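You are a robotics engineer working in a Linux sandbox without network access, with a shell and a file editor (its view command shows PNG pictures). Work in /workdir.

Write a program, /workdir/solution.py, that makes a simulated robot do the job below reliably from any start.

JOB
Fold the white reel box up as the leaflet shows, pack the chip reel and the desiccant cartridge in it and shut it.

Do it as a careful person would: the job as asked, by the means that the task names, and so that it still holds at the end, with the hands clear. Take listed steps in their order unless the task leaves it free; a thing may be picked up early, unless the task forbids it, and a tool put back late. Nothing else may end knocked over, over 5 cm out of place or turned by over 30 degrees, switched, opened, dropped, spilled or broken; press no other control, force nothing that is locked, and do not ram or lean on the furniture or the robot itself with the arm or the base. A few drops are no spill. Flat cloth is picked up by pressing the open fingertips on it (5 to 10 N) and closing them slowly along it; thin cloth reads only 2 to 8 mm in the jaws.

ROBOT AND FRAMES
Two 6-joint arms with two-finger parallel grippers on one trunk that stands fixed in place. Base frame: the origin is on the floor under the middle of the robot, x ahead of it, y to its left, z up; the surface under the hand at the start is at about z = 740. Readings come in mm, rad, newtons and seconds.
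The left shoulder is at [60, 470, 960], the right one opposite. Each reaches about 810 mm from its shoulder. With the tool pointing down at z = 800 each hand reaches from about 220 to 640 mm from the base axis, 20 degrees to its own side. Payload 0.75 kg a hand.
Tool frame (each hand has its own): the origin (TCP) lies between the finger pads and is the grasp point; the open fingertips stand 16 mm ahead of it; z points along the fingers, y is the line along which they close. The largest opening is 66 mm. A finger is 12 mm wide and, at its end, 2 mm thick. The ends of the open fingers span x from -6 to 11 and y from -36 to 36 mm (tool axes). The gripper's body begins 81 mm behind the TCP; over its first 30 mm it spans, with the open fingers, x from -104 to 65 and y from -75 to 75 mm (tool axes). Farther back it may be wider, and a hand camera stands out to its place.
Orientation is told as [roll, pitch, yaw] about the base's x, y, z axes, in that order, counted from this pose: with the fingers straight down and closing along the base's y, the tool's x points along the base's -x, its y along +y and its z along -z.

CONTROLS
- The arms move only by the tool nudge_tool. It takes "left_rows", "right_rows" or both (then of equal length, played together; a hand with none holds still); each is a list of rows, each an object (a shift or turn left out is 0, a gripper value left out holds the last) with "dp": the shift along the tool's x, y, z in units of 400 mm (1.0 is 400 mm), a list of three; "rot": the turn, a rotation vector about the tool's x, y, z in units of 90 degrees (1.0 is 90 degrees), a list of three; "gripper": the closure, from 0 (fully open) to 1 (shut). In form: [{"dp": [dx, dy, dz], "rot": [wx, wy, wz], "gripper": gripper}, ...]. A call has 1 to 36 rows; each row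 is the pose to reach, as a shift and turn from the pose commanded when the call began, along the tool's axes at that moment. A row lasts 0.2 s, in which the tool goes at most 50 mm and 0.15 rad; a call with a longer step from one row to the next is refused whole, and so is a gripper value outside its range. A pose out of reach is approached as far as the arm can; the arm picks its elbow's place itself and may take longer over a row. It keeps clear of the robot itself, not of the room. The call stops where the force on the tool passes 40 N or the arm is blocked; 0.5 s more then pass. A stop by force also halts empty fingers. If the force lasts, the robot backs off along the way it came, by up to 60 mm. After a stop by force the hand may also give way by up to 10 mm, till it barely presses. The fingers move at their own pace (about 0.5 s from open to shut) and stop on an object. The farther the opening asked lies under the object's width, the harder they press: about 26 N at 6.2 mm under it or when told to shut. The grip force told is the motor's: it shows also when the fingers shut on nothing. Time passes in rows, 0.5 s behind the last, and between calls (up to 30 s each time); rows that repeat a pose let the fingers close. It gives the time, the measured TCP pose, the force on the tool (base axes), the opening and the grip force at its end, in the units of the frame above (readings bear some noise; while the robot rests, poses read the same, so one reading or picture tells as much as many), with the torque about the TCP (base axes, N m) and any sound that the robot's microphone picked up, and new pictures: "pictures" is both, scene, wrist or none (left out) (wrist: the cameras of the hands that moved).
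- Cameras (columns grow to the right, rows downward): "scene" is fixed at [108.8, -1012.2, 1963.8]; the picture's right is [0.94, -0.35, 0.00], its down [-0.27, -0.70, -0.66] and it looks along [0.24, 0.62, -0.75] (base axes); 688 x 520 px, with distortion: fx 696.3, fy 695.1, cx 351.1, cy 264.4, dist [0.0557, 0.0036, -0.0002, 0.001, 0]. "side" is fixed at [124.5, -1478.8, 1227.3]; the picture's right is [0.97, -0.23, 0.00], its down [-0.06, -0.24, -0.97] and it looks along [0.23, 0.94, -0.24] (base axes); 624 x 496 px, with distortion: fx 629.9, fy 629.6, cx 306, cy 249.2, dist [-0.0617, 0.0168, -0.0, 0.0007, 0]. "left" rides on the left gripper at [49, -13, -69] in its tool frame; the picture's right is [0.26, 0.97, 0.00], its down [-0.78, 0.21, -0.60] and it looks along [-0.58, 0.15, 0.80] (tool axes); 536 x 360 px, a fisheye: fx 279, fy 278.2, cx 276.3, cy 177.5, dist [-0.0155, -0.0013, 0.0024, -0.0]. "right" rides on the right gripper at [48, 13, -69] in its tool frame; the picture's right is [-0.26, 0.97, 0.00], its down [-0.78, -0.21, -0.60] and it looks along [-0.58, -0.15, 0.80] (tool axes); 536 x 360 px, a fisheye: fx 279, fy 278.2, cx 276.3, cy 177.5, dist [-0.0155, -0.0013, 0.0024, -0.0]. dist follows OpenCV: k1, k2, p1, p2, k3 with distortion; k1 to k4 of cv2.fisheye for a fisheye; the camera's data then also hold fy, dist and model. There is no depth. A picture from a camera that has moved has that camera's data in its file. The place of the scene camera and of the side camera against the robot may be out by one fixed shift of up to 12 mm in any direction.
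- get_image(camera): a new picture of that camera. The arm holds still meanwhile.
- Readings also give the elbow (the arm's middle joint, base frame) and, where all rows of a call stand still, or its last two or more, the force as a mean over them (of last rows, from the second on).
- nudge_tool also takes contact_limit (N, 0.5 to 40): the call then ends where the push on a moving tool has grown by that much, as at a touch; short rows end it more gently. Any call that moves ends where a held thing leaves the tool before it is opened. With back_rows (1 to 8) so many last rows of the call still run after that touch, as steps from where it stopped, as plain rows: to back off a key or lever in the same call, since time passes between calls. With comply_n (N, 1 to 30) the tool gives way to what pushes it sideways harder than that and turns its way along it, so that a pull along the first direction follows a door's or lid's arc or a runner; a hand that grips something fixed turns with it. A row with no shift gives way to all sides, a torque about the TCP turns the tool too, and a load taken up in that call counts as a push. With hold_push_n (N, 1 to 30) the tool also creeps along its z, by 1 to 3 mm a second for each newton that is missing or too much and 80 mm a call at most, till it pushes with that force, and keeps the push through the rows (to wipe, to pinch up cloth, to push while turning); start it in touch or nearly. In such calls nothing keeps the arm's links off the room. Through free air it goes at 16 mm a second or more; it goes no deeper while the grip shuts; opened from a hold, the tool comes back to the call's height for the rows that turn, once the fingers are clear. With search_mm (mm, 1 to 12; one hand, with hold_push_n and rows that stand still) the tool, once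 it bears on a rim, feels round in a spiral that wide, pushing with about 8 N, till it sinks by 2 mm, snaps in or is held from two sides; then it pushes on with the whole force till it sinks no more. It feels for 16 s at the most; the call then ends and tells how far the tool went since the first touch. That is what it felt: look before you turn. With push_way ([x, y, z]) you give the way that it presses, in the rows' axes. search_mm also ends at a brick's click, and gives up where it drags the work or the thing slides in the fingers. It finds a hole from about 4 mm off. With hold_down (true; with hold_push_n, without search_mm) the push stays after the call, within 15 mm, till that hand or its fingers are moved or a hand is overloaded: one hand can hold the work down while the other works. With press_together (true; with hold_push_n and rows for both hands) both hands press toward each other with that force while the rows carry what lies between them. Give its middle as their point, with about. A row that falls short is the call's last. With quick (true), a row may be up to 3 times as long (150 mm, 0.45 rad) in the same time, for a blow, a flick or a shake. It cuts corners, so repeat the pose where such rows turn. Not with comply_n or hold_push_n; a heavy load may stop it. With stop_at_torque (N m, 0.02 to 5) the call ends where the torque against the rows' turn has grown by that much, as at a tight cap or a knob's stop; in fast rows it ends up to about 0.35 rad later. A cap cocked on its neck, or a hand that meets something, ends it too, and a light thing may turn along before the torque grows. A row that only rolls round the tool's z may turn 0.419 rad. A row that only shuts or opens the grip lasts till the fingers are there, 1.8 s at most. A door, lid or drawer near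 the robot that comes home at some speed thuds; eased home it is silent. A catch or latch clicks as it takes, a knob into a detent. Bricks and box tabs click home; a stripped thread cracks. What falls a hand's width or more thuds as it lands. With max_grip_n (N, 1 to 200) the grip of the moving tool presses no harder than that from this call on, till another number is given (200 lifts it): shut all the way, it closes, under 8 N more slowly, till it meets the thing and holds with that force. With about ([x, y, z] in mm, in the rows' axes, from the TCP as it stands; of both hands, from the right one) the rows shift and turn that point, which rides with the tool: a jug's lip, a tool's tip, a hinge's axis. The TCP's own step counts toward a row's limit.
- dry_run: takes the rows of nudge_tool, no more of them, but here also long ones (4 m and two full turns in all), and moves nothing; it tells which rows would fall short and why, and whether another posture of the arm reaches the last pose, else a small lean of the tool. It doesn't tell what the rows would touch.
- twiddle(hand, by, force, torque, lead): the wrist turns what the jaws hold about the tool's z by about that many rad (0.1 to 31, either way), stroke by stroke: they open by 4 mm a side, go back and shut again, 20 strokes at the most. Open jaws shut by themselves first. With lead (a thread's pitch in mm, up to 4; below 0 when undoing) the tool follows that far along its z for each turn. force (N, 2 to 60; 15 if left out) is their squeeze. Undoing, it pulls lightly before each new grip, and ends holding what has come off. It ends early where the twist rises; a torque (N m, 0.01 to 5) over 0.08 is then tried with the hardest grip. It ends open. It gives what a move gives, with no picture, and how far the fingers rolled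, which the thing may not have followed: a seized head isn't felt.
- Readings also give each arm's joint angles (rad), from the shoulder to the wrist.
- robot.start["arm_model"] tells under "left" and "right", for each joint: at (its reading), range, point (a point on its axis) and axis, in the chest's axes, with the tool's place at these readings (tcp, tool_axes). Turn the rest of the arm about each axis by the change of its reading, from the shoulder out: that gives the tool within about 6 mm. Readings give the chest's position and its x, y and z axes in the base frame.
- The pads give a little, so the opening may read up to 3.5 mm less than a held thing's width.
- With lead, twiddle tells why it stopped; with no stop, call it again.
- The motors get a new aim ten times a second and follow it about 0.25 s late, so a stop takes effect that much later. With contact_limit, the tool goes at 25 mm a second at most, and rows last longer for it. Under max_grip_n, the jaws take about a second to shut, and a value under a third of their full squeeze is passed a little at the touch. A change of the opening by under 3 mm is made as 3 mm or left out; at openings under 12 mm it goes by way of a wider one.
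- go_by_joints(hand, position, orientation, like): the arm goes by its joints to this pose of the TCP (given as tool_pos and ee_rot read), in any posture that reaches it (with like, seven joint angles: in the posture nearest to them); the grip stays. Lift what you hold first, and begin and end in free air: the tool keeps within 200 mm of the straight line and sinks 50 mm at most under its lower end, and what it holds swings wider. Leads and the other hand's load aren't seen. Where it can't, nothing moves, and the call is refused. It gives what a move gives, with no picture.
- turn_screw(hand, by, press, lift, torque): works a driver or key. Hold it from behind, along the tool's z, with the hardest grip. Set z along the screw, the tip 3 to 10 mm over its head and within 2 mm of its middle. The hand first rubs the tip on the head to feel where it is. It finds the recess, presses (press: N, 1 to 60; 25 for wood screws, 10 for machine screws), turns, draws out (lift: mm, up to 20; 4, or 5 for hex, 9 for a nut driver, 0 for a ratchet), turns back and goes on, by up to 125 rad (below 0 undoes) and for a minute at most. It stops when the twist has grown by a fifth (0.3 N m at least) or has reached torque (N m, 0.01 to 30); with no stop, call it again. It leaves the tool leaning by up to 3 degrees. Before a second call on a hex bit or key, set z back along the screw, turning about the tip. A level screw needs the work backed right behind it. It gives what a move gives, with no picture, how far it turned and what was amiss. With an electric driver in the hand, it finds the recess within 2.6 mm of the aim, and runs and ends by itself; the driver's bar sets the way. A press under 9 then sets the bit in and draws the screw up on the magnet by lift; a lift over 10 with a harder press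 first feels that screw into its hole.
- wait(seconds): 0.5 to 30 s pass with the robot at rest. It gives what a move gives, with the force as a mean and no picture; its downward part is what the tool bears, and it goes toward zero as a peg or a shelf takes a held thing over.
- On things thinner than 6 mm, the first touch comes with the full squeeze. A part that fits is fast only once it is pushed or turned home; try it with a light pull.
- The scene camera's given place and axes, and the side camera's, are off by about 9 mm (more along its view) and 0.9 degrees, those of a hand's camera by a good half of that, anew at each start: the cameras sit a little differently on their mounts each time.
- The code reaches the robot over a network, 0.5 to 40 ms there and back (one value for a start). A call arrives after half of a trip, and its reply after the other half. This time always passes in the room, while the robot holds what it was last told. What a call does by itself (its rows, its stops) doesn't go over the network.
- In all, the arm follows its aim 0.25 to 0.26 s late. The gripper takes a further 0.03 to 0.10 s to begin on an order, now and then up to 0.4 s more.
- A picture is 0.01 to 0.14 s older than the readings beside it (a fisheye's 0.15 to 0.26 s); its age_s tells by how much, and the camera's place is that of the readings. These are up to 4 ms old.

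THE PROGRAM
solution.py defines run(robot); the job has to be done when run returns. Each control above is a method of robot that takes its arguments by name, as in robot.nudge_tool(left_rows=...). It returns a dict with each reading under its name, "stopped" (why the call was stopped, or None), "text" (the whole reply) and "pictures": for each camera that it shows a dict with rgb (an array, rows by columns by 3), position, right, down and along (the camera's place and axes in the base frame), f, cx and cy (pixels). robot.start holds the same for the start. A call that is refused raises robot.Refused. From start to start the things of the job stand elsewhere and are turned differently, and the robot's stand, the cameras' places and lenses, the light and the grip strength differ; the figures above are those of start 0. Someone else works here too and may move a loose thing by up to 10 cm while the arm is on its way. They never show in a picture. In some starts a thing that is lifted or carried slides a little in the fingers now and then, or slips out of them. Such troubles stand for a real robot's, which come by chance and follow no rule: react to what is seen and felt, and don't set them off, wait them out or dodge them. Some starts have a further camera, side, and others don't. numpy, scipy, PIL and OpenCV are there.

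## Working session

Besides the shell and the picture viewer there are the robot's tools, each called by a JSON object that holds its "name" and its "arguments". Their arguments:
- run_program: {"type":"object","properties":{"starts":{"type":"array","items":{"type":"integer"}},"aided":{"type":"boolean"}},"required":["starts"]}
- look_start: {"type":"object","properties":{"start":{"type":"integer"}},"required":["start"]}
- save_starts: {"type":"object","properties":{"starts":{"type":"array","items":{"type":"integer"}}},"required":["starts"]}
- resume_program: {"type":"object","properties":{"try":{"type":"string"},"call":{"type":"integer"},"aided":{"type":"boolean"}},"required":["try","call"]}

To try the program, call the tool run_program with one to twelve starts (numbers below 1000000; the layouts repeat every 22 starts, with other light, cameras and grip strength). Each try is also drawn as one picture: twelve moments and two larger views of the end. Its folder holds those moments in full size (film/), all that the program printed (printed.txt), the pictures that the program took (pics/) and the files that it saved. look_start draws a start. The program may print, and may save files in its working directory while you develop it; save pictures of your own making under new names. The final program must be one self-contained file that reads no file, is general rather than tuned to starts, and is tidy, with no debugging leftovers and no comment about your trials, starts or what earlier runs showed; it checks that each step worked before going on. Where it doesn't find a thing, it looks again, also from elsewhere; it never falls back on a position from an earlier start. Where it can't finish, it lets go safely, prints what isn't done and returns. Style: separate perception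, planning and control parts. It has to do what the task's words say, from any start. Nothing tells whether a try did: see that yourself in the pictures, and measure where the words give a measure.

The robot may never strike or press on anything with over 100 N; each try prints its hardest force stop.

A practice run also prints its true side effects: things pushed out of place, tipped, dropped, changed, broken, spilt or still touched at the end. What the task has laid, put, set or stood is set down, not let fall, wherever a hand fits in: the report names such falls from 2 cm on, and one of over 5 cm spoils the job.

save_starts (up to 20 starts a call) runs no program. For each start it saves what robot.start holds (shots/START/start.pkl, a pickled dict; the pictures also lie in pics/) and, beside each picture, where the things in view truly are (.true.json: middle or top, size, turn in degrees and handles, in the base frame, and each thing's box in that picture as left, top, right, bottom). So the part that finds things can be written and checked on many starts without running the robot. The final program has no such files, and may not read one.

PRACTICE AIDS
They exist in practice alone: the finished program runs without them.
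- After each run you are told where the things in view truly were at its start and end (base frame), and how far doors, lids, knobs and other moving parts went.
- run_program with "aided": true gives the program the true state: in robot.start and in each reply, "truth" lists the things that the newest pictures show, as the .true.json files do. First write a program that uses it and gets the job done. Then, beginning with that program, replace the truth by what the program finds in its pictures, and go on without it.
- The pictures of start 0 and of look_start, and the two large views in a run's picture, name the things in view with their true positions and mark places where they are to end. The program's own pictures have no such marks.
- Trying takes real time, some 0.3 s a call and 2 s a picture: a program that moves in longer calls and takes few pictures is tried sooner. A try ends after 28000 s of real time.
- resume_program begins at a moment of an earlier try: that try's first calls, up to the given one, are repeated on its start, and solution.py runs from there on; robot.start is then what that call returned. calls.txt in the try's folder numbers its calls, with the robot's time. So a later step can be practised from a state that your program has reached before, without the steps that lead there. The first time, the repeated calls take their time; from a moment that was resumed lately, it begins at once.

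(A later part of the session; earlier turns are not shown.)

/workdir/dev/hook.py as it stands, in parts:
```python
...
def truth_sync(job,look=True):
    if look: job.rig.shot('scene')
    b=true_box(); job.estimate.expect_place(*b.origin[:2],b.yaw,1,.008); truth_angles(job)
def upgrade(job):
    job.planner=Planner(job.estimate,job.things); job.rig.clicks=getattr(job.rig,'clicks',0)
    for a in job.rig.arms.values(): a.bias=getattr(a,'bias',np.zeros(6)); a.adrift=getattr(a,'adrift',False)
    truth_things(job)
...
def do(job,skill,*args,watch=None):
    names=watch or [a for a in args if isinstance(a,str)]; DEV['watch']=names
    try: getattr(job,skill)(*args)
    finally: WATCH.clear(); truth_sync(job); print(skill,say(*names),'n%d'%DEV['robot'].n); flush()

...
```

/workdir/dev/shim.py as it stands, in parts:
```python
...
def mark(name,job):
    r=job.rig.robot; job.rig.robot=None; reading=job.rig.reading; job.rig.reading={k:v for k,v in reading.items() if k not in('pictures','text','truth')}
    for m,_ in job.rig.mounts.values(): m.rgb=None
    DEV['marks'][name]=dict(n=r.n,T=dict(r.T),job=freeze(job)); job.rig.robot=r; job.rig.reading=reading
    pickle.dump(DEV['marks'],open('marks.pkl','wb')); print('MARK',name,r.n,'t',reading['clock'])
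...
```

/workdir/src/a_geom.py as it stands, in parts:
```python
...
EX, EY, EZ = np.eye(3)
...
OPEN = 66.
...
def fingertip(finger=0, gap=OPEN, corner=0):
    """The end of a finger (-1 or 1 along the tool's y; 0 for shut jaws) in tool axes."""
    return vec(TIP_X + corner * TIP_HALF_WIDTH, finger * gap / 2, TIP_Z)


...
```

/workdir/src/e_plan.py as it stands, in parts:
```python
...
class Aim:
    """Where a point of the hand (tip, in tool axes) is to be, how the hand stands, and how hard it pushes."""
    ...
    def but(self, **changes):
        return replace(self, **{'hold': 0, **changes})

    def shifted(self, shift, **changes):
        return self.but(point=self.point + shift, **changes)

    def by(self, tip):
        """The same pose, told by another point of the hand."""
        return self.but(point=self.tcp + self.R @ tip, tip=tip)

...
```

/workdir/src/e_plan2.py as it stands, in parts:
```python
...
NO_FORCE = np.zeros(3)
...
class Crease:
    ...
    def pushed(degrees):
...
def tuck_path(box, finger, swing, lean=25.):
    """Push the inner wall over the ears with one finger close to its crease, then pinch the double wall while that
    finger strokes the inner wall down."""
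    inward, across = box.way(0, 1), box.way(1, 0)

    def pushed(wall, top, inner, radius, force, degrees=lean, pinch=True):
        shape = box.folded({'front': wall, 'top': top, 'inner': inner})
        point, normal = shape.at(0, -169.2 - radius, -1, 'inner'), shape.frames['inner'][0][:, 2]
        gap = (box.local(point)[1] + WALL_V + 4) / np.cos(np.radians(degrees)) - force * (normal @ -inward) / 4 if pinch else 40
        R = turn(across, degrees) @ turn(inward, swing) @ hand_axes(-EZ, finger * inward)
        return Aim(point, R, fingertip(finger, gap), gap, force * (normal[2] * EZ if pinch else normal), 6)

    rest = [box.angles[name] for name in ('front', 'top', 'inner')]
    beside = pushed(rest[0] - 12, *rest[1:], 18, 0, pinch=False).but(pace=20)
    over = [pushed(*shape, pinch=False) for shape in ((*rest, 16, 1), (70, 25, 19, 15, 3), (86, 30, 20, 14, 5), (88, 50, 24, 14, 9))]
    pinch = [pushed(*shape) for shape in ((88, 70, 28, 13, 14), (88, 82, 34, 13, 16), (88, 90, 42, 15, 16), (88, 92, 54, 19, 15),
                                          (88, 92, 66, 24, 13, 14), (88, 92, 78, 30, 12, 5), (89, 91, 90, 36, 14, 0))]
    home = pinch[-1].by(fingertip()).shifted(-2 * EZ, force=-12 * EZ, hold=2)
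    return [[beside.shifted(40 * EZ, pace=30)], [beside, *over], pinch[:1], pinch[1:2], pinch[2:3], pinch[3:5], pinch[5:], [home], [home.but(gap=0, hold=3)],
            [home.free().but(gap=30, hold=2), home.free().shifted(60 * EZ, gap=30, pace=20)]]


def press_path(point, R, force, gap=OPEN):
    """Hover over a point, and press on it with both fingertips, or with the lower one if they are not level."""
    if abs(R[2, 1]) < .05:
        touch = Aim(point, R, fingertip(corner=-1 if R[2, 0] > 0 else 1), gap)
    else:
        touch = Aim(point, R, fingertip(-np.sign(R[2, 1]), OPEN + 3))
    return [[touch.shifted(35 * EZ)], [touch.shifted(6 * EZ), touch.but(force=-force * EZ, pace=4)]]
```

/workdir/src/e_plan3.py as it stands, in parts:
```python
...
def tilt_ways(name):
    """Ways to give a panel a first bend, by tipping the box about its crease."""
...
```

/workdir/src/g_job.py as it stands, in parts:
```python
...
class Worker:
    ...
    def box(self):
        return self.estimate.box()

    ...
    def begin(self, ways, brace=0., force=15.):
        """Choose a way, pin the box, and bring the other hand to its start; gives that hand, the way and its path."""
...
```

```bash
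cd /workdir && cat src/e_plan3.py src/f_control.py src/g_job.py
```

```text
# ======================================================================================================
# Planning: which hand does a step, how, and where the other hand holds the box down
# ======================================================================================================

@dataclass
class Way:
    """One way to do a step: its path for a box, the panels it touches, where the box may be pinned (u, v), how much it is liked,
    the pinning hand's opening, and the panel and angle about which it tips the box."""
    path: partial
    touches: tuple
    pins: list
    liking: float = 0.
    pin_gap: float = OPEN
    tips: tuple = None

    def outline(self, box):
        """A few aims that stand for the whole path."""
        aims = sum(self.path(box), [])
        return aims[::max(len(aims) // 8, 1)] + aims[-1:]

    def __getitem__(self, key):
        return self.path.keywords[key]


@dataclass
class Plan:
    ease: float
    hand: str = None
    way: Way = None
    pin: list = None


FINGER_CHOICES, SWINGS = (1, -1), (0, -12, 12, -24, 24)


def sign_of(name):
    return -1 if name.endswith('-') else 1


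def roll_ways(name):
    """Ways to give a side a first bend, by lifting the blank at the opposite edge."""
    s = sign_of(name)
    return [Way(partial(roll_path, name=sided('side', -s), along=along, finger=finger, swing=swing), (sided('side', -s),),
                [(s * 137, np.clip(along + shift, -70, 70)) for shift in (0, -40, 40)], -abs(swing) / 100, tips=(name, 36))
            for along, finger, swing in product((-85, -40, 0, 40, 85), FINGER_CHOICES, SWINGS)]


def tilt_ways(name):
    """Ways to give a panel a first bend, by tipping the box about its crease."""
    s, kind = sign_of(name), name.rstrip('+-')
    walls, alongs, pins, top, share, gap = {
        'side': ([sided('side', -s)], (-70, 0, 70), [(s * 137, v) for v in (0, -60, 60)], 45, 1, OPEN),
        'front': (['side+', 'side-'], (20, 60), [(u, -138) for u in (0, -50, 50)], 42, 1, 20),
        'wing': ([sided('side', -s)], (-20, 60), [(s * 128, v) for v in (270, 240, 310)], 45, 1, 30),
        'flap': (['front'], (-50, 0, 50), [(u, 402) for u in (0, -50, 50)], 45, .5, 30)}[kind]
    return [Way(partial(tilt_path, name=wall, along=along, finger=finger, swing=swing, pinned=name, top=top, share=share),
                (wall,), pins, -abs(swing) / 200, gap, (name, top))
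            for wall, along, finger, swing in product(walls, alongs, FINGER_CHOICES, (0, -15, 15, -30, 30))]


def fold_ways(name, final):
    s, kind = sign_of(name), name.rstrip('+-')
    places = {'side': [(v, [(-s * u, np.clip(v, -65, 65)) for u in (20, 60)]) for v in (-85, -40, 0, 40, 85)],
              'wing': [(v, [(-s * u, max(v - back, 200)) for back in (0, 50) for u in (0, 50)]) for v in (230, 280, 330)],
              'flap': [(u, [(u, v) for v in (280, 250, 225)]) for u in (-55, 0, 55)]}[kind]
    return [Way(partial(fold_path, name=name, along=along, finger=finger, swing=swing, final=final, lean=lean),
                (name,), pins, -abs(swing) / 100 + (lean - 14) / 40)
            for (along, pins), finger, swing, lean in product(places, FINGER_CHOICES, SWINGS, (8, 14))]


def ear_ways(name):
    return [Way(partial(ear_path, name=name, heading=heading, lean=lean, finger=finger), (PANELS[name][0],),
                [(0, -PANELS[name][2][1] * v) for v in (20, 55)], -lean / 50)
            for (heading, lean), finger in product([(0, 0), *product(range(0, 360, 45), (10, 20))], FINGER_CHOICES)]


def front_ways(path):
    return [Way(partial(path, finger=finger, swing=swing), ('front', 'front ear+', 'front ear-'),
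                [(u, v) for v in (40, 10) for u in (0, -40, 40)], -abs(swing) / 100)
            for finger, swing in product(FINGER_CHOICES, SWINGS)]


class Planner:
    """Chooses among the ways to do a step."""

    def __init__(self, estimate, things):
        self.estimate, self.things = estimate, things

    def room(self, hand, box=None, other_arm=None, touches=()):
        return Room(self.estimate.kinematics(hand), list(self.things.values()), raised_blocks(box, touches) if box else (), other_arm)

    @staticmethod
    def stances(hand, point):
        """Attitudes for pressing on a point, and how much each is liked."""
        outward = np.degrees(np.arctan2(*(point - SHOULDER[hand])[1::-1]))
        return [(attitude(outward + swing, lean, roll), -abs(swing) / 500 - abs(lean - 15) / 200 - roll % 180 / 400)
                for swing, lean, roll in product((0, -25, 25, -50, 50, -75, 75), (6, 16, 26, 36, 46), (0, 90, 180, 270))]

    def pin(self, room, points, force, gap):
        """The most comfortable way to press on one of some points (the first are liked best), and its ease."""
        options = [(press_path(point, R, force, gap), liking - .07 * rank)
                   for rank, point in enumerate(points) for R, liking in self.stances(room.hand, point)]
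        eases = room.ease_of(*map(np.array, zip(*(stacked([path[0][0], path[1][1]]) for path, _ in options))))
        best = np.argmax(eases + np.array([liking for _, liking in options]))
        return eases[best], options[best][0]

    def plan(self, box, ways, force=15.):
        """The best of some ways, with a pin for the other hand."""
        rooms = {key: self.room(key[0], box, touches=key[1]) for key in product(HANDS, {way.touches for way in ways})}
        outlines = [way.outline(box) for way in ways]
        rated = [(rooms[hand, way.touches].ease(aims), hand, way, aims) for way, aims in zip(ways, outlines) for hand in HANDS]
        best, merit = Plan(-np.inf), -np.inf
        for ease, hand, way, aims in sorted(rated, key=lambda r: -r[0] - r[2].liking)[:25]:
            if ease + way.liking > merit and ease > -.3:
                room = self.room(other(hand), box, rooms[hand, way.touches].swept(aims))
                room.blocks += tipped_blocks(box, *way.tips) if way.tips else []
                pin_ease, pin = self.pin(room, [box.at(u, v, CARD) for u, v in way.pins], force, way.pin_gap)
                ease = min(ease, 1.5 * pin_ease)
                if ease + way.liking > merit:
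                    best, merit = Plan(ease, hand, way, pin), ease + way.liking
        if ways[0].tips:
            best.ease = min(best.ease, (self.room_for(tipped_points(box, *ways[0].tips)) - 3) / 15)
        return best

    def room_for(self, points):
        return np.min([block.distance(points).min(-1) for block in (PLATFORM, *self.things.values())], 0)

    def drag(self, box, site, force=8.):
        """Paths on which both hands, pressing on the card, slide the box to another site; and their ease."""
        boxes = [box.placed(*between) for between in np.linspace(box.site, site, 5)]
        spots = [(u, v) for u in (0, -45, 45) for v in (-45, 45, 210, 270, 330)]
        options = {}
        for hand in HANDS:
            room, options[hand] = self.room(hand, box), []
            for spot in spots:
                points = [between.at(*spot, CARD) for between in boxes]
                stances = self.stances(hand, points[2])
                paths = [[press_path(point, R, force, 20)[1][1].but(pace=14) for point in points] for R, _ in stances]
                eases = np.minimum(self.room(hand).ease_of(*map(np.array, zip(*map(stacked, paths)))),
                                   room.ease_of(*map(np.array, zip(*(stacked(path[:1]) for path in paths)))))
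                best = np.argmax(eases + np.array([liking for _, liking in stances]))
                options[hand].append((eases[best] + stances[best][1], vec(*spot), paths[best]))
        pairs = [(min(a[0], b[0], (np.linalg.norm(a[1] - b[1]) - 150) / 120), a[2], b[2]) for a, b in product(*options.values())]
        for ease, left, right in sorted(pairs, key=lambda pair: -pair[0])[:30]:
            if all(self.room('left', None, self.room('right').swept([b])).ease([a]) > .3 for a, b in zip(left, right)):
                return ease, {'left': left, 'right': right}
        return -np.inf, None


# ======================================================================================================
# Control: soft joints with friction, driven through nudge_tool
# ======================================================================================================

STIFFNESS = vec(95, 265, 227, 35, 37, 20) * 1000


def sag_and_slack(q):
    """How far gravity and friction keep each joint from its command."""
    upper, fore = np.sin(q[1] + ELBOW_OFFSET), np.sin(q[1] + q[2])
    return (vec(0, .0035 + .017 * upper + .006 * fore, .001 + .007 * fore, 0, .001, 0),
            vec(.0022, .0075 + .0105 * max(upper, 0), .0068, .001, .0038, .0005))


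class Stopped(Failure):
    """The robot ended a move early."""


class Arm:
    """What one arm was last told, and which way the friction in each of its joints stands."""

    def __init__(self, hand):
        self.hand, self.gap, self.rub, self.bias = hand, OPEN, np.zeros(6), np.zeros(6)
        self.aim = self.q = self.command = None
        self.adrift = False

    def lead(self, q, force=np.zeros(3), tip=np.zeros(3)):
        """The joint command that brings the arm to q and lets it push there."""
        posture, (sag, slack) = Posture(self.hand, q), sag_and_slack(q)
        self.rub, self.q = np.clip(self.rub + (q - self.q) / .002, -1, 1), q
        push = posture.jacobian(posture.p + posture.R @ tip) @ force / STIFFNESS
        return np.clip(q - sag + slack * self.rub + push + self.bias, LOWEST - .08, HIGHEST)


class Rig:
    """Moves the hands to poses in the frame of the estimate, and takes pictures."""

    def __init__(self, robot, estimate):
        self.robot, self.estimate, self.reading = robot, estimate, robot.start
        self.arms, self.mounts, self.clicks = {hand: Arm(hand) for hand in HANDS}, {}, 0
        for hand in HANDS:
            self._resume(hand)

    def read_pose(self, hand, reading=None):
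        reading = reading or self.reading
        return vec(*reading[hand + '_tool_pos']), Rotation.from_euler('xyz', reading[hand + '_ee_rot']).as_matrix() @ HAND_DOWN

    def joints(self, hand):
        return inverse(hand, *self.read_pose(hand))[0]

    def width(self, hand):
        return self.reading[hand + '_gripper_width']

    def aim(self, hand):
        return self.arms[hand].aim

    def actual(self, hand):
        """The last aim, moved to where the hand has got to."""
        aim, (p, R) = self.aim(hand), self.estimate.kinematics(hand).pose(self.joints(hand))
        return aim.but(point=p + R @ aim.tip, R=R)

    def _resume(self, hand):
        """Take the present pose as the commanded one, as the robot does after a stop."""
        arm = self.arms[hand]
        arm.q = arm.command = self.joints(hand)
        arm.bias, arm.adrift = np.zeros(6), True
        arm.aim = Aim(*self.estimate.kinematics(hand).pose(arm.q), np.zeros(3), arm.gap).by(arm.aim.tip if arm.aim else fingertip())

    def synchronise(self, hand, rise=0.):
        """Command a pose outright, so that later rows count from a known one."""
        arm, (p, R) = self.arms[hand], self.read_pose(hand)
        arm.q = self.joints(hand)
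        arm.command = arm.lead(inverse(hand, p + rise * EZ, R)[0])
        self._command(hand)
        arm.aim = Aim(*self.estimate.kinematics(hand).pose(arm.q), np.zeros(3), arm.gap).by(arm.aim.tip)

    def _command(self, hand):
        goal = Posture(hand, self.arms[hand].command)
        angles = Rotation.from_matrix(goal.R @ HAND_DOWN).as_euler('xyz')
        self.reading = self.robot.go_by_joints(hand=hand, position=goal.p.tolist(), orientation=angles.tolist(),
                                               like=list(self.reading[hand + '_joint angles']))
        self.arms[hand].adrift = False

    def move(self, hand, *aims, **options):
        self.move_both({hand: aims}, **options)

    def move_both(self, paths, **options):
        commands = {}
        for hand, aims in paths.items():
            arm, kinematics, rows = self.arms[hand], self.estimate.kinematics(hand), rows_between(self.aim(hand), aims)
            joints, margins = kinematics.joints(*stacked(rows)[:2])
            if margins.min() < -.06 or abs(np.diff([arm.q, *joints], axis=0)).max() > 1.2:
                raise Unreachable(f'the {hand} hand cannot reach')
            commands[hand] = list(zip(joints, rows))
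        for hand, aims in paths.items():
            arm = self.arms[hand]
            commands[hand] = [(arm.lead(q, row.force, row.tip), row.gap) for q, row in commands[hand]]
            arm.aim = aims[-1].but()
        self._play(commands, options)

    def push(self, hand, force, way):
        """Push from where the hand has got to, with the joints ready to move along a way."""
        arm, aim = self.arms[hand], self.actual(hand)
        arm.q, arm.aim = self.estimate.kinematics(hand).joints(aim.tcp - 3 * way, aim.R)[0], aim
        self.move(hand, aim.but(force=force))

    def insist(self, hand, gain=1.):
        """Add what each joint lags behind to the commands that follow, until the hand lets up."""
        arm = self.arms[hand]
        arm.bias = arm.bias + gain * np.clip(arm.q - self.joints(hand), -.035, .035)

    def let_up(self, hand):
        self.arms[hand].bias = np.zeros(6)

    def wait(self, seconds):
        self.reading = self.robot.wait(seconds=seconds)

    def lag(self, hand):
        return self.aim(hand).point - self.actual(hand).point

    def travel(self, hand, postures, goal):
        """Follow joint angles through free air to an aim."""
        arm = self.arms[hand]
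        self.let_up(hand)
        commands = [(arm.lead(q), goal.gap) for q in postures + postures[-1:] * goal.hold]
        arm.aim = goal.free()
        if commands:
            self._play({hand: commands}, {})
        if arm.adrift or np.linalg.norm(self.lag(hand)) > 8:
            self._command(hand)

    def _play(self, commands, options):
        steps = {hand: [] for hand in commands}
        last = {hand: self.arms[hand].command for hand in commands}
        for i in range(max(len(rows) for rows in commands.values())):
            wanted = {hand: rows[min(i, len(rows) - 1)] for hand, rows in commands.items()}
            ends = [(Posture(hand, last[hand]), Posture(hand, q)) for hand, (q, _) in wanted.items()]
            parts = 1 + int(max(max(np.linalg.norm(a.p - b.p) / 46, np.linalg.norm(rotvec(a.R.T @ b.R)) / .14) for a, b in ends))
            for hand, (q, gap) in wanted.items():
                steps[hand] += [(between, gap) for between in np.linspace(last[hand], q, parts + 1)[1:]]
                last[hand] = q
        for first in range(0, len(steps[hand]), 36):
            rows = {hand + '_rows': self._rows(self.arms[hand], part[first:first + 36]) for hand, part in steps.items()}
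            self.reading = self.robot.nudge_tool(**rows, **options)
            self.clicks += self.reading['text'].count('click')
            stop, short = self.reading['stopped'], 'out of reach' in self.reading['text']
            if stop and 'held thing' in stop:
                row = re.search(r'row (\d+)', stop)
                return self._play_on(steps, first + (int(row[1]) if row else 36), options)
            if stop or short:
                for hand in HANDS:
                    self._resume(hand)
                raise Stopped(stop or 'a pose was out of reach')

    def _play_on(self, steps, done, options):
        """The robot also stops where card merely slides out from between the fingers: play the remaining rows."""
        rest = {hand: rows[min(done, len(rows)) - 1:] for hand, rows in steps.items()}
        for hand in sorted(HANDS, key=steps.__contains__):
            if hand in steps:
                self.arms[hand].command, self.arms[hand].gap = steps[hand][max(len(steps[hand]) - len(rest[hand]) - 1, 0)]
            self._command(hand)
        self._play(rest, options)

    @staticmethod
    def _rows(arm, steps):
        origin, rows = Posture(arm.hand, arm.command), []
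        for q, gap in steps:
            posture = Posture(arm.hand, q)
            rows.append({'dp': ((posture.p - origin.p) @ origin.R / 400).tolist(),
                         'rot': (rotvec(origin.R.T @ posture.R) / (np.pi / 2)).tolist()})
            if abs(gap - arm.gap) >= 3 or gap != arm.gap and gap in (0, OPEN):
                rows[-1]['gripper'], arm.gap = float(np.clip(1 - gap / OPEN, 0, 1)), gap
            arm.command = q
        return rows

    def shot(self, source, reading=None):
        """A new picture (or that of a reading) for the estimate."""
        if reading is None:
            reading = self.robot.get_image(camera=source)
        camera = Camera(reading['pictures'][source])
        if source not in HANDS:
            return Shot(source, camera)
        p, R = self.read_pose(source)
        mount, share = self.mounts.get(source, (None, 0))
        if share < .93 and self.width(source) > OPEN - 1:
            fitted = fit_mount(camera.moved(R.T, -R.T @ p), self.width(source))
            mount, share = self.mounts[source] = fitted if fitted[1] >= share else (mount, share)
        camera.p, camera.R = mount.p, mount.R
        return Shot(source, camera, self.joints(source))


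# ======================================================================================================
# Control: skills that all steps share
# ======================================================================================================

class Worker:
    """Both hands, what is known of the table, and moves that keep clear of it all."""

    def __init__(self, robot):
        self.estimate, self.things = Estimate(), {}
        self.rig, self.planner = Rig(robot, self.estimate), Planner(self.estimate, self.things)

    @property
    def box(self):
        return self.estimate.box()

    def go(self, hand, aim):
        """Take a clear way through the air."""
        second = other(hand)
        balls = arm_balls(self.estimate.kinematics(second), self.rig.joints(second), self.rig.aim(second).gap)
        room = self.planner.room(hand, self.box, balls)
        goal, margin = room.kinematics.joints(aim.tcp, aim.R)
        if margin < -.03:
            raise Unreachable(f'the {hand} hand cannot reach')
        self.rig.travel(hand, room.way(self.rig.arms[hand].q, goal, max(aim.gap, self.rig.aim(hand).gap)), aim)

    def look(self, source):
        return self.estimate.update(self.rig.shot(source))

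    def withdraw(self, *hands):
        for hand in hands or HANDS:
            side = 1 if hand == 'left' else -1
            self.go(hand, Aim(vec(330, side * 340, 1060), attitude(-side * 25, 10)))

    def lift_off(self, *hands, height=35.):
        for hand in hands:
            self.rig.let_up(hand)
        self.rig.move_both({hand: [self.rig.aim(hand).free().shifted(height * EZ)] for hand in hands})

    def begin(self, ways, brace=0., force=15.):
        """Choose a way, pin the box, and bring the other hand to its start; gives that hand, the way and its path."""
        plan = self.planner.plan(self.box, ways, force)
        if plan.ease < -.1:
            raise Unreachable('no way to reach the box with both hands')
        (hover,), press = plan.pin
        self.go(other(plan.hand), hover)
        self.go(plan.hand, plan.way.path(self.box)[0][0].but(hold=1))
        self.rig.move(other(plan.hand), *press, press[-1].but(force=press[-1].force + brace))
        self.locate(plan.hand)
        return plan.hand, plan.way, plan.way.path(self.box)[1:]

    def end(self, hand):
        self.lift_off(other(hand))
        self.withdraw()

    def locate(self, hand):
        self.estimate.loosen_place(2, .012)
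        return self.look(hand)

    def meet_edge(self, hand, edge):
        """Slide a fingertip along the table until it bears on an edge; gives how far that is from the plan."""
        way, table = unit(edge.force), self.rig.actual(hand).point[2]
        last, extra = self.rig.actual(hand).point, 0.
        for _ in range(6):
            self.rig.push(hand, edge.force + extra * way - (3 - extra / 2) * EZ, way)
            point = self.rig.actual(hand).point
            beyond, moved, last = (point - edge.point) @ way, (point - last) @ way, point
            if beyond > 6 or point[2] > table + 2.2:
                raise Failure('the fingertip went over the edge')
            if moved < .8:
                if beyond > -2 or extra > 3:
                    break
                extra += 2
        return way * beyond + EZ * (point - edge.point)[2]

    def drag(self, site):
        """Slide the box over the table with both hands."""
        ease, paths = self.planner.drag(self.box, site)
        if ease < -.3:
            raise Unreachable('no way to slide the box')
        presses = {hand: press_path(path[0].point, path[0].R, 8, path[0].gap) for hand, path in paths.items()}
        for hand in HANDS:
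            self.go(hand, presses[hand][0][0])
        self.rig.move_both({hand: presses[hand][1] for hand in HANDS})
        pace = max(np.linalg.norm(path[1].point - path[0].point) for path in paths.values())
        for hand, path in paths.items():
            moves = [(a, b, b.point - a.point) for a, b in zip(path, path[1:])]
            paths[hand] = [b.but(force=b.force + 3.5 * move / max(np.linalg.norm(move), 3), pace=14 * np.linalg.norm(move) / pace + 1e-3)
                           for a, b, move in moves] + [path[-1]]
        self.rig.move_both(paths)
        self.estimate.expect_place(*site, 10, .05)
        self.lift_off(*HANDS, height=70)

    def roll(self, name):
        hand, _, (approach, (edge,), lift, back) = self.begin(roll_ways(name), -3.5 * self.box.way(*PANELS[name][2]))
        self.rig.move(hand, *approach)
        shift = self.meet_edge(hand, edge)
        self.rig.move(hand, *(aim.shifted(shift) for aim in lift))
        self.rig.move(hand, *(aim.shifted(shift) for aim in back))
        self.estimate.expect_angle(name, 10, 4)
        self.end(hand)

    def tilt(self, name):
        hand, _, stages = self.begin(tilt_ways(name), force=12)
        for stage in stages:
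            self.rig.move(hand, *stage)
        self.estimate.expect_angle(name, 10, 4)
        self.end(hand)

    def fold(self, name, final, dwell=0):
        hand, way, (approach, *strokes, leave) = self.begin(fold_ways(name, final), 3 * self.box.way(*PANELS[name][2]))
        crease = Crease.of(self.box, name, way['along'])
        self.rig.move(hand, *approach, *strokes[0])
        with suppress(Stopped):
            for stroke in strokes[1:]:
                self.rig.insist(hand, .7)
                self.rig.move(hand, *stroke)
            for _ in range(2):
                if crease.angle(self.rig.actual(hand).point, 2) < final - 3:
                    self.rig.insist(hand, .8)
                    self.rig.move(hand, strokes[-1][-1].but(hold=1))
            if dwell:
                self.rig.wait(dwell)
        self.rig.let_up(hand)
        self.rig.move(hand, *leave)
        self.estimate.expect_angle(name, final - 66, 8)
        self.end(hand)

    def sweep_ear(self, name):
        hand, _, (*strokes, leave) = self.begin(ear_ways(name), force=10)
        for stroke in strokes:
            self.rig.move(hand, *stroke)
        self.rig.wait(8)
        self.rig.move(hand, *leave)
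        self.estimate.expect_angle(name, 84, 8)
        self.end(hand)

    def work_front(self, path):
        hand, _, stages = self.begin(front_ways(path), 2 * self.box.way(0, -1))
        for stage in stages:
            self.rig.move(hand, *stage)
        self.end(hand)
```

```bash
cd /workdir && cat dev/hook.py dev/pre.py dev/shim.py dev/mk && python3 -c "
from PIL import Image
ims=[Image.open('runs/049_start17/pics/'+n) for n in ('187_right.png','190_right.png','191_left.png')]+[Image.open('runs/049_start17/pics/189_scene.png').crop((100,60,636,420))]
W=Image.new('RGB',(1072,720))
for i,im in enumerate(ims): W.paste(im,((i%2)*536,(i//2)*360))
W.save('v/a.png')"
```

```text
WATCH=[]; OUT=[]
def flush():
    if OUT: print('   '+' | '.join(OUT)); OUT.clear()
def truth_sync(job,look=True):
    if look: job.rig.shot('scene')
    b=true_box(); job.estimate.expect_place(*b.origin[:2],b.yaw,1,.008); truth_angles(job)
def upgrade(job):
    job.planner=Planner(job.estimate,job.things); job.rig.clicks=getattr(job.rig,'clicks',0)
    for a in job.rig.arms.values(): a.bias=getattr(a,'bias',np.zeros(6)); a.adrift=getattr(a,'adrift',False)
    truth_things(job)
_move0=Rig.move
def _move(s,hand,*aims,**o):
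    try: _move0(s,hand,*aims,**o)
    finally:
        if WATCH and hand==WATCH[0]:
            T=s.robot.T; R=s.estimate.box().R; t=T['']['tilt']
            OUT.append('(%.0f,%.0f,%.0f)'%tuple(-s.lag(hand)@R)+'/'.join('%.0f'%T[TN[n]]['now'] if TN[n] in s.robot.new else '?' for n in WATCH[1:])+(' t%d'%t if t else '')+(' g%.0f'%s.width(hand) if 3<s.width(hand)<64 else ''))
Rig.move=_move
_note0=Count.note
def _note(s,r):
    import re
    t=r.get('text','') if hasattr(r,'get') else ''
    for m in re.findall(r'[^.\n]*(?:click|thud|crack|short|held thing)[^.;\n]*',t): OUT.append('<'+m.strip()[-90:]+'>')
    return _note0(s,r)
Count.note=_note
_plan0=Planner.plan
def _plan(s,*a,**k):
    p=_plan0(s,*a,**k); OUT.append('%.2f %s %s'%(p.ease,p.hand,p.way and ' '.join('%s%s'%(k[0],v) for k,v in p.way.path.keywords.items() if k not in('pinned','top','share','final')))); WATCH[:]=[p.hand]+DEV.get('watch',[]); return p
Planner.plan=_plan
_end0=Worker.end
def _end(s,hand): WATCH.clear(); _end0(s,hand)
Worker.end=_end
def _locate(s,hand):
    s.rig.shot(hand); e=s.box; truth_sync(s,False); d=e.local(s.box.origin)
    if np.abs(d).max()>2.5: OUT.append('pinshift %.0f,%.0f'%(d[0],d[1]))
Worker.locate=_locate
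def do(job,skill,*args,watch=None):
    names=watch or [a for a in args if isinstance(a,str)]; DEV['watch']=names
    try: getattr(job,skill)(*args)
    finally: WATCH.clear(); truth_sync(job); print(skill,say(*names),'n%d'%DEV['robot'].n); flush()

_wait0=Rig.wait
def _wait(s,t):
    _wait0(s,t)
    if WATCH: OUT.append('w'+'/'.join('%.0f'%s.robot.T[TN[n]]['now'] if TN[n] in s.robot.new else '?' for n in WATCH[1:]))
Rig.wait=_wait
def truth_things(job):
    T=DEV['robot'].T
    if 'chip reel' in T:
        t=T['chip reel']; job.things['reel']=Block(vec(*t['centre'][:2],833),turn(EZ,t['yaw']),vec(92,35,95))
    t=T.get('box leaflet',dict(centre=[779,118,873],yaw=-95)); job.things['leaflet']=Block(vec(*t['centre']),turn(EZ,t['yaw']+90)@turn(EY,-54),vec(166,212,5))
def truth_angles(job,spread=1.):
    b=true_box()
    for k,v in b.angles.items():
        if TN[k] in DEV['robot'].new: job.estimate.expect_angle(k,v,spread if v else .1)
def setup(robot):
    job=Worker(robot); b=true_box(); job.estimate.expect_place(*b.origin[:2],b.yaw,1,.005); truth_things(job)
    for h in HANDS: job.rig.synchronise(h,20); job.rig.shot(h)
    for h in HANDS: job.go(h,job.rest_aim(h))
    for h,sg in(('left',1),('right',-1)):
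        for u,v,z,az,lean,roll in((0,sg*60,150,-sg*50,10,sg*50),(-70,sg*80,80,-sg*90,15,0),(40,sg*80,70,-sg*60,35,90*sg),(-40,sg*40,70,-sg*60,30,-60*sg)):
            try: job.go(h,Aim(job.box.at(u,v,z),attitude(az,lean,roll),hold=1))
            except Failure as e: print(h,e); continue
            f=job.look(h); print(h[0],f and '%.2f'%f.share(),end=' ')
        job.go(h,job.rest_aim(h))
    print('est',job.estimate.x[28:30],np.degrees(job.estimate.x[30:31]),say()); mark('cal',job); return job
import pickle, base64, traceback
np.set_printoptions(suppress=True, precision=1, linewidth=200)
class Count:
    def __init__(s,robot,n=0): s._r=robot; s.n=n; s.start=robot.start; s.Refused=robot.Refused; s.T={}; s.new=set(); s.note(robot.start)
    def note(s,r):
        s.new=set()
        for t in r.get('truth',[]): n=t['name'].replace('white reel box','').strip(); s.T[n]=t; s.new.add(n)
        return r
    def __getattr__(s,k):
        f=getattr(s._r,k)
        def call(**a):
            s.n+=1; r=f(**a); open('texts.txt','a').write('#%d %s %s\n%s\n'%(s.n,k,{x:len(v) if isinstance(v,list) else v for x,v in a.items()},r.get('text','')[:900])); return s.note(r)
        return call
TN={'side+':'right side','side-':'left side','back ear+':'right back ear','back ear-':'left back ear','front ear+':'right front ear','front ear-':'left front ear','front':'front wall','top':'wall top','inner':'inner wall','back':'back wall','lid':'lid','wing+':'right lid wing','wing-':'left lid wing','flap':'lid flap'}
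DEV=dict(marks={},shots=[],log=[])
def true_box():
    r=DEV['robot']; b=r.T['']; c=vec(*b['centre']); y=np.radians(b['yaw'])
    if 'lid' in r.new and 'back wall' in r.T:
        d=vec(*r.T['back wall' if abs(r.T['back wall']['now'])>2 else 'lid']['pivot'])-c; y2=np.arctan2(d[1],d[0])-np.pi/2
        if abs(wrap(y2-y))<0.012: y=y+wrap(y2-y)/2
    return Box(c[0],c[1],y,{k:r.T[v]['now'] for k,v in TN.items() if v in r.T})
def say(*names):
    r=DEV['robot']; b=r.T.get('')
    if b is None: return ''
    return '[%d %d y%d%s '%(*b['centre'][:2],b['yaw'],' TILT%s z%d'%(b['tilt'],b['centre'][2]) if b['tilt'] else '')+' '.join('%s=%s%s'%(n,r.T[TN[n]]['now'] if TN[n] in r.T else '','' if TN[n] in r.new else '?') for n in names)+']'
def mark(name,job):
    r=job.rig.robot; job.rig.robot=None; reading=job.rig.reading; job.rig.reading={k:v for k,v in reading.items() if k not in('pictures','text','truth')}
    for m,_ in job.rig.mounts.values(): m.rgb=None
    DEV['marks'][name]=dict(n=r.n,T=dict(r.T),job=freeze(job)); job.rig.robot=r; job.rig.reading=reading
    pickle.dump(DEV['marks'],open('marks.pkl','wb')); print('MARK',name,r.n,'t',reading['clock'])
def freeze(o):
    if type(o).__name__ in globals() and hasattr(o,'__dict__') and type(o) is globals()[type(o).__name__]: return ('@obj',type(o).__name__,id(o),freeze(o.__dict__))
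    if isinstance(o,dict): return {k:freeze(v) for k,v in o.items()}
    if isinstance(o,(list,tuple)): return type(o)(freeze(v) for v in o)
    return o.copy() if isinstance(o,np.ndarray) else o
def thaw(o,memo):
    if isinstance(o,tuple) and len(o)==4 and isinstance(o[0],str) and o[0]=='@obj':
        if o[2] not in memo: memo[o[2]]=object.__new__(globals()[o[1]]); memo[o[2]].__dict__.update(thaw(o[3],memo))
        return memo[o[2]]
    if isinstance(o,dict): return {k:thaw(v,memo) for k,v in o.items()}
    if isinstance(o,(list,tuple)): return type(o)(thaw(v,memo) for v in o)
    return o
_play0=Rig._play
def _play(s,commands,options):
    _play0(s,commands,options)
    for h in commands:
        a=s.arms[h]; DEV['log'].append(dict(h=h,cmd=a.command.copy(),q=a.q.copy(),rub=a.rub.copy(),meas=s.joints(h),force=a.aim.force,z=a.aim.point[2],F=s.reading[h+'_ft_force'],M=s.reading[h+'_moment'],n=s.robot.n))
Rig._play=_play
_shot0=Rig.shot
def _shot(s,source,reading=None):
    sh=_shot0(s,source,reading); r=s.robot; cam=dict(sh.camera.__dict__); cam['rgb']=cv2.imencode('.png',cam['rgb'])[1]
    tb=true_box() if '' in r.T else None
    DEV['shots'].append(dict(n=r.n,source=source,cam=cam,q=sh.q,x=s.estimate.x.copy(),P=s.estimate.P.copy(),T={k:v for k,v in r.T.items()},new=set(r.new),true=tb and (tb.origin,tb.yaw,tb.angles))); return sh
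Rig.shot=_shot
def run(robot):
    st=pickle.loads(base64.b64decode(STATE)) if 'STATE' in globals() else None
    r=DEV['robot']=Count(robot,st['n'] if st else 0); job=None
    if st:
        r.T={**st['T'],**r.T}; job=thaw(st['job'],{}); job.rig.robot=r; job.rig.reading=robot.start
    try: trial(r,job)
    except Exception: print(' < '.join('%s:%d'%(f.name,f.lineno) for f in traceback.extract_tb(__import__('sys').exc_info()[2])[:0:-1] if f.name[0]!='_'),traceback.format_exc().splitlines()[-1][:200])
    pickle.dump((DEV['shots'],DEV['log']),open('rec.pkl','wb'))
#!/bin/bash
# usage: mk TRIAL [RUN MARK] : builds solution.py from src + shim + trial
cd /workdir; : > /tmp/state.py
if [ -n "$2" ]; then python3 -c "
import pickle,base64
m=pickle.load(open('runs/$2/marks.pkl','rb'))['$3']; print('STATE=%r'%base64.b64encode(pickle.dumps(m)).decode(),file=open('/tmp/state.py','w')); print('call',m['n'])"; fi
cat src/[a-y]_*.py dev/shim.py /tmp/state.py $(for f in $1; do echo dev/$f.py; done) > solution.py; python3 -m py_compile solution.py
```

View /workdir/v/a.png

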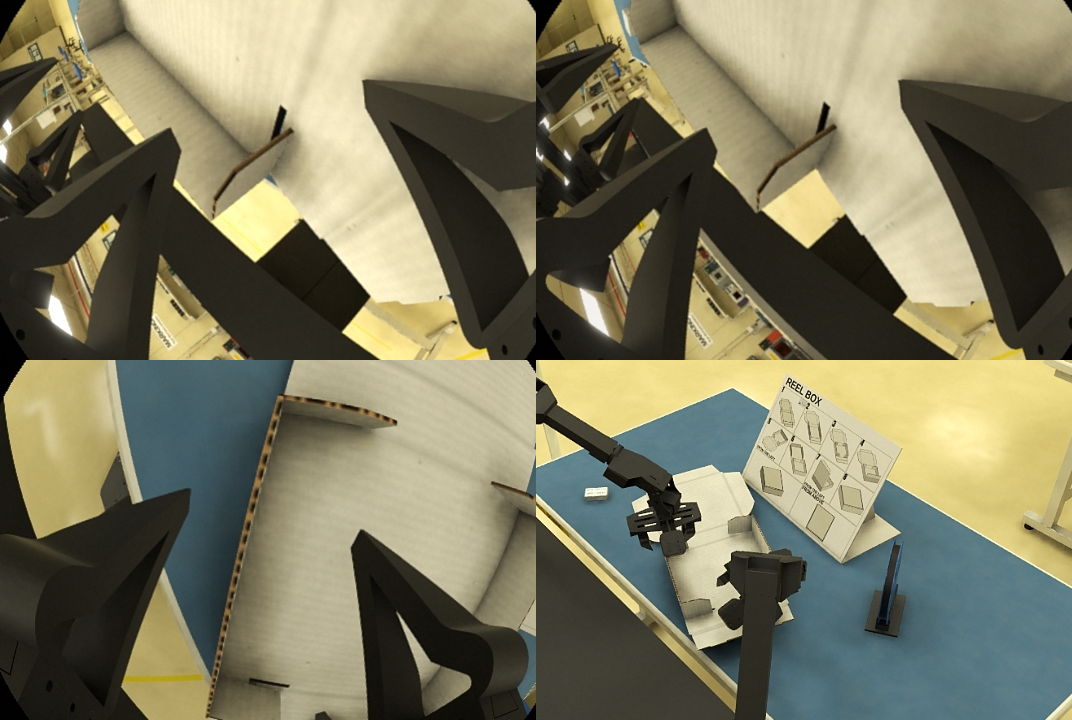

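```bash
cd /workdir && python3 - <<'E'
import re
p='src/e_plan3.py'; s=open(p).read()
s=s.replace("- roll % 180 / 400)","- roll % 180 / 250)")
open(p,'w').write(s)
p='src/e_plan2.py'; s=open(p).read()
s=s.replace('''or with the lower one if they are not level."""''','''or more lightly with the lower one if they are not level."""''')
s=s.replace("        touch = Aim(point, R, fingertip(-np.sign(R[2, 1]), OPEN + 3))\n","        touch, force = Aim(point, R, fingertip(-np.sign(R[2, 1]), OPEN + 3)), min(force, 7)\n")
open(p,'w').write(s)
p='src/g_job.py'; s=open(p).read()
s=s.replace("self.begin(tilt_ways(name), force=12)","self.begin(tilt_ways(name), force=8)")
open(p,'w').write(s)
p='src/e_plan3.py'; s=open(p).read()
s=s.replace("[(u, -138) for u in (0, -50, 50)]","[(u, -142) for u in (0, -50, 50)]")
open(p,'w').write(s)
E
cat > dev/x1.py <<'E'
def trial(robot,job):
    upgrade(job); truth_sync(job); W=['front','top','inner','side+','side-']; E=['front ear+','front ear-']
    do(job,'tilt','front',watch=W); mark('tilted',job); do(job,'work_front',curl_path,watch=W+E); mark('curled',job)
    for n in ('side+','side-'):
        if job.box.angles[n]<88: do(job,'fold',n,97,watch=[n])
    mark('square',job)
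    do(job,'work_front',tuck_path,watch=W+E); mark('tucked',job)
E
dev/mk "pre hook x1" 048_start17 ears
```

```text
call 137
```

{"name": "resume_program", "arguments": {"try": "048_start17", "call": 137, "aided": true}}

```text
start 17: the program ran to its end; ended at 462 s after 45 calls; force stops 1, the hardest at 40 N; side effects: ship box is still touched; ship box inner is still touched; picture: runs/050_start17/film.png
truly, at the start (base frame, mm): white reel box middle [413.0, 61.0, 741.0], turned -21.0 degrees; chip reel middle [626.0, -257.0, 835.0], turned 32.0 degrees; white reel box inside top [414.0, 63.0, 743.0], turned -21.0 degrees; desiccant cartridge middle [373.0, 518.0, 748.0], turned 145.0 degrees; white reel box left back ear middle [339.0, 236.0, 741.0], turned to 0.0 degrees (shut 90.0, open 0.0); white reel box back wall middle [462.0, 189.0, 741.0], turned to -0.0 degrees (shut 90.0, open 0.0); white reel box left side middle [290.0, 108.0, 741.0], turned to 0.0 degrees (shut 90.0, open 0.0); white reel box left lid wing middle [396.0, 360.0, 741.0], turned to 0.0 degrees (shut 90.0, open 0.0); white reel box lid middle [509.0, 312.0, 741.0], turned to 0.0 degrees (shut 90.0, open 0.0); white reel box right back ear middle [585.0, 142.0, 741.0], turned to 0.0 degrees (shut 90.0, open 0.0); white reel box right side middle [537.0, 14.0, 741.0], turned to 0.0 degrees (shut 90.0, open 0.0); white reel box left front ear middle [241.0, -20.0, 741.0], turned to -0.0 degrees (shut 90.0, open 0.0); white reel box right lid wing middle [625.0, 272.0, 741.0], turned to 0.0 degrees (shut 90.0, open 0.0); white reel box front wall middle [364.0, -67.0, 741.0], turned to -0.0 degrees (shut 90.0, open 0.0); white reel box lid flap middle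 [555.0, 432.0, 741.0], turned to 0.0 degrees (shut 90.0, open 0.0); white reel box wall top middle [354.0, -94.0, 741.0], turned to -0.0 degrees (shut 90.0, open 0.0)
truly, at the end (base frame, mm): white reel box middle [418.0, 56.0, 741.0], turned -24.0 degrees; chip reel middle [626.0, -257.0, 835.0], turned 32.0 degrees; white reel box inside top [419.0, 58.0, 743.0], turned -24.0 degrees; desiccant cartridge middle [373.0, 518.0, 748.0], turned 145.0 degrees; white reel box wall top middle [374.0, -45.0, 793.0], turned to 81.9 degrees (shut 90.0, open 0.0); white reel box inner wall middle [385.0, -20.0, 795.0], turned to 9.1 degrees (shut 90.0, open 0.0); white reel box front wall middle [373.0, -47.0, 767.0], turned to 86.7 degrees (shut 90.0, open 0.0); white reel box right front ear middle [445.0, -74.0, 766.0], turned to 90.0 degrees (shut 90.0, open 0.0); white reel box left front ear middle [303.0, -12.0, 768.0], turned to 89.3 degrees (shut 90.0, open 0.0); white reel box back wall middle [474.0, 182.0, 742.0], turned to 0.0 degrees (shut 90.0, open 0.0); white reel box right back ear middle [534.0, 126.0, 766.0], turned to 85.0 degrees (shut 90.0, open 0.0); white reel box left back ear middle [391.0, 190.0, 768.0], turned to 82.6 degrees (shut 90.0, open 0.0); white reel box right side middle [515.0, 14.0, 767.0], turned to 91.9 degrees (shut 90.0, open 0.0); white reel box left side middle [320.0, 99.0, 767.0], turned to 88.3 degrees (shut 90.0, open 0.0); white reel box lid middle [527.0, 303.0, 742.0], turned to -0.0 degrees (shut 90.0, open 0.0); white reel box left lid wing middle [416.0, 355.0, 742.0], turned to 1.3 degrees (shut 90.0, open 0.0)
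truly, parts that move: white reel box left back ear turns from 90 (shut) to 0 (open) degrees: 0 at the start, 0 to 82.7 on the way, 82.6 at the end; white reel box back wall turns from 90 (shut) to 0 (open) degrees: -0 at the start, -3.9 to -0 on the way, 0 at the end; white reel box left side turns from 90 (shut) to 0 (open) degrees: 0 at the start, 0 to 91.2 on the way, 88.3 at the end; white reel box left lid wing turns from 90 (shut) to 0 (open) degrees: 0 at the start, 0 to 1.3 on the way, 1.3 at the end; white reel box lid turns from 90 (shut) to 0 (open) degrees: 0 at the start, -2.4 to 0.1 on the way, -0 at the end; white reel box right back ear turns from 90 (shut) to 0 (open) degrees: 0 at the start, 0 to 85 on the way, 85 at the end; white reel box right side turns from 90 (shut) to 0 (open) degrees: 0 at the start, 0 to 92 on the way, 91.9 at the end; white reel box left front ear turns from 90 (shut) to 0 (open) degrees: -0 at the start, -0 to 95.8 on the way, 89.3 at the end
tilt [418 56 y-24 front=8.9 top=0.2 inner=-0.0 side+=81.5? side-=90.6] n150
   0.56 left nside- a20 f1 s0 | (1,-2,7)-0/0/-0/82/91 | (-1,-5,3)41/0/-0/82/90 t41 | (5,-1,10)1/0/-0/82/91 t1
MARK tilted 150 t 383.7
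work_front [418 56 y-24 front=47.9 top=38.6 inner=1.5 side+=88.0? side-=88.6 front ear+=86.0 front ear-=85.8?] n162
   0.36 right f1 s0 | (1,-2,-3)91/81/13/88/88/97/92 | (0,1,1)48/39/2/88/89/86/86
MARK curled 162 t 418.9
fold [418 56 y-24 side+=91.9?] n174
   0.69 right nside+ a-85 f1 s12 l14 | (4,-1,1)92 | (4,-1,1)92 | (3,-2,2)92 | (1,3,4)92
MARK square 174 t 445.5
work_front [418 56 y-24 front=86.7 top=81.9 inner=9.1 side+=91.9 side-=88.3 front ear+=90.0 front ear-=89.3] n182
   0.76 right f-1 s24 | (2,-1,-3)90/69/8/92/88/90/90 g40 | (2,-6,1)85/83/13/92/88/90/89 g22 | (0,0,0)87/82/9/92/88/90/89 g23
move_both:1316 < move:1302 < work_front:1548 < do:1673 < trial:1687 <run_path>.Stopped: stopped in row 1 (right hand): the force on the tool passed its limit at 40 N (the readings are from after the stop); the commanded pose is now the measured one
```

```bash
cd /workdir && python3 - <<'E'
p='src/e_plan2.py'; s=open(p).read()
a=s.index("    beside = pushed(rest[0] - 12"); b=s.index("def press_path")
s=s[:a]+'''    beside = pushed(rest[0] - 12, *rest[1:], 26, 0, pinch=False).but(pace=20)
    over = [pushed(*shape, pinch=False) for shape in ((*rest, 26, 1), (72, 42, 6, 26, 2.5), (86, 55, 10, 26, 5), (88, 82, 16, 26, 7))]
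    pinch = [pushed(*shape) for shape in ((88, 86, 28, 27, 8), (88, 88, 42, 28, 9), (88, 90, 54, 30, 9, 20),
                                          (88, 90, 66, 32, 9, 14), (88, 90, 78, 35, 9, 5), (89, 90, 90, 38, 12, 0))]
    home = pinch[-1].by(fingertip()).but(force=NO_FORCE, hold=2)
    return [[beside.shifted(40 * EZ, pace=30)], [beside, *over], pinch[:2], pinch[2:4], pinch[4:5], pinch[5:], [home.but(gap=0, hold=3)],
            [home.but(gap=30, hold=2), home.shifted(60 * EZ, gap=30, pace=20)]]


'''+s[b:]
s=s.replace('''    """Push the inner wall over the ears with one finger close to its crease, then pinch the double wall while that
    finger strokes the inner wall down."""''','''    """Push the inner wall over the ears with one finger, then pinch the double wall while that finger strokes it down."""''')
open(p,'w').write(s)
E
cat > dev/x1.py <<'E'
def trial(robot,job):
    upgrade(job); truth_sync(job); W=['front','top','inner','side+','side-']; E=['front ear+','front ear-']
    do(job,'work_front',tuck_path,watch=W+E); mark('tucked',job)
E
dev/mk "pre hook x1" 050_start17 square
```

```text
call 174
```

{"name": "resume_program", "arguments": {"try": "050_start17", "call": 174, "aided": true}}

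```text
start 17: the program ran to its end; ended at 483 s after 21 calls; force stops 0; side effects: none; picture: runs/051_start17/film.png
truly, at the start (base frame, mm): white reel box middle [413.0, 61.0, 741.0], turned -21.0 degrees; chip reel middle [626.0, -257.0, 835.0], turned 32.0 degrees; white reel box inside top [414.0, 63.0, 743.0], turned -21.0 degrees; desiccant cartridge middle [373.0, 518.0, 748.0], turned 145.0 degrees; white reel box left back ear middle [339.0, 236.0, 741.0], turned to 0.0 degrees (shut 90.0, open 0.0); white reel box back wall middle [462.0, 189.0, 741.0], turned to -0.0 degrees (shut 90.0, open 0.0); white reel box left side middle [290.0, 108.0, 741.0], turned to 0.0 degrees (shut 90.0, open 0.0); white reel box left lid wing middle [396.0, 360.0, 741.0], turned to 0.0 degrees (shut 90.0, open 0.0); white reel box lid middle [509.0, 312.0, 741.0], turned to 0.0 degrees (shut 90.0, open 0.0); white reel box right back ear middle [585.0, 142.0, 741.0], turned to 0.0 degrees (shut 90.0, open 0.0); white reel box right side middle [537.0, 14.0, 741.0], turned to 0.0 degrees (shut 90.0, open 0.0); white reel box left front ear middle [241.0, -20.0, 741.0], turned to -0.0 degrees (shut 90.0, open 0.0); white reel box right lid wing middle [625.0, 272.0, 741.0], turned to 0.0 degrees (shut 90.0, open 0.0); white reel box front wall middle [364.0, -67.0, 741.0], turned to -0.0 degrees (shut 90.0, open 0.0); white reel box lid flap middle [555.0, 432.0, 741.0], turned to 0.0 degrees (shut 90.0, open 0.0); white reel box wall top middle [354.0, -94.0, 741.0], turned to -0.0 degrees (shut 90.0, open 0.0)
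truly, at the end (base frame, mm): white reel box middle [418.0, 53.0, 742.0], turned -24.0 degrees; chip reel middle [626.0, -257.0, 835.0], turned 32.0 degrees; white reel box inside top [418.0, 55.0, 743.0], turned -24.0 degrees; desiccant cartridge middle [373.0, 518.0, 748.0], turned 145.0 degrees; white reel box left lid wing middle [415.0, 352.0, 742.0], turned to 1.3 degrees (shut 90.0, open 0.0); white reel box left back ear middle [391.0, 187.0, 767.0], turned to 82.5 degrees (shut 90.0, open 0.0); white reel box lid middle [526.0, 300.0, 741.0], turned to 0.0 degrees (shut 90.0, open 0.0); white reel box wall top middle [360.0, -77.0, 784.0], turned to 55.3 degrees (shut 90.0, open 0.0); white reel box inner wall middle [368.0, -59.0, 803.0], turned to 34.9 degrees (shut 90.0, open 0.0); white reel box left side middle [320.0, 96.0, 767.0], turned to 90.0 degrees (shut 90.0, open 0.0); white reel box back wall middle [473.0, 179.0, 742.0], turned to -0.0 degrees (shut 90.0, open 0.0); white reel box front wall middle [366.0, -64.0, 761.0], turned to 50.9 degrees (shut 90.0, open 0.0); white reel box lid flap middle [577.0, 417.0, 742.0], turned to 0.3 degrees (shut 90.0, open 0.0); white reel box right front ear middle [444.0, -77.0, 766.0], turned to 88.4 degrees (shut 90.0, open 0.0); white reel box right back ear middle [533.0, 124.0, 766.0], turned to 84.9 degrees (shut 90.0, open 0.0); reel holder middle [624.0, -258.0, 761.0], turned -58.0 degrees
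truly, parts that move: white reel box left back ear turns from 90 (shut) to 0 (open) degrees: 0 at the start, 0 to 82.7 on the way, 82.5 at the end; white reel box back wall turns from 90 (shut) to 0 (open) degrees: -0 at the start, -3.9 to 0.2 on the way, -0 at the end; white reel box left side turns from 90 (shut) to 0 (open) degrees: 0 at the start, 0 to 91.2 on the way, 90 at the end; white reel box left lid wing turns from 90 (shut) to 0 (open) degrees: 0 at the start, 0 to 1.3 on the way, 1.3 at the end; white reel box lid turns from 90 (shut) to 0 (open) degrees: 0 at the start, -2.4 to 0.1 on the way, 0 at the end; white reel box right back ear turns from 90 (shut) to 0 (open) degrees: 0 at the start, 0 to 85 on the way, 84.9 at the end; white reel box right side turns from 90 (shut) to 0 (open) degrees: 0 at the start, 0 to 92 on the way, 91.5 at the end; white reel box left front ear turns from 90 (shut) to 0 (open) degrees: -0 at the start, -0 to 95.8 on the way, 87.2 at the end
work_front [418 53 y-24 front=50.9 top=55.3 inner=34.9 side+=91.5? side-=90.0 front ear+=88.4 front ear-=87.2?] n195
   0.74 right f-1 s24 | (2,-4,-2)90/71/35/92/88/90/90 g40 | (1,-2,-3)90/98/35/92/90/90/90 g35 | <stopped in row 4 (right hand): the held thing left the tool> | <stopped (right hand): the held thing left the tool> | (2,-1,1)89/97/59/92/90/90/90 g22 | (2,1,6)89/96/64/92/90/90/90 g20 | (2,4,11)89/96/64/92/90/90/90 g20 | (2,4,11)89/95/65/92/90/90/90 g20 | (3,6,12)51/55/35/92/90/88/87 g28
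MARK tucked 195 t 483.3
```

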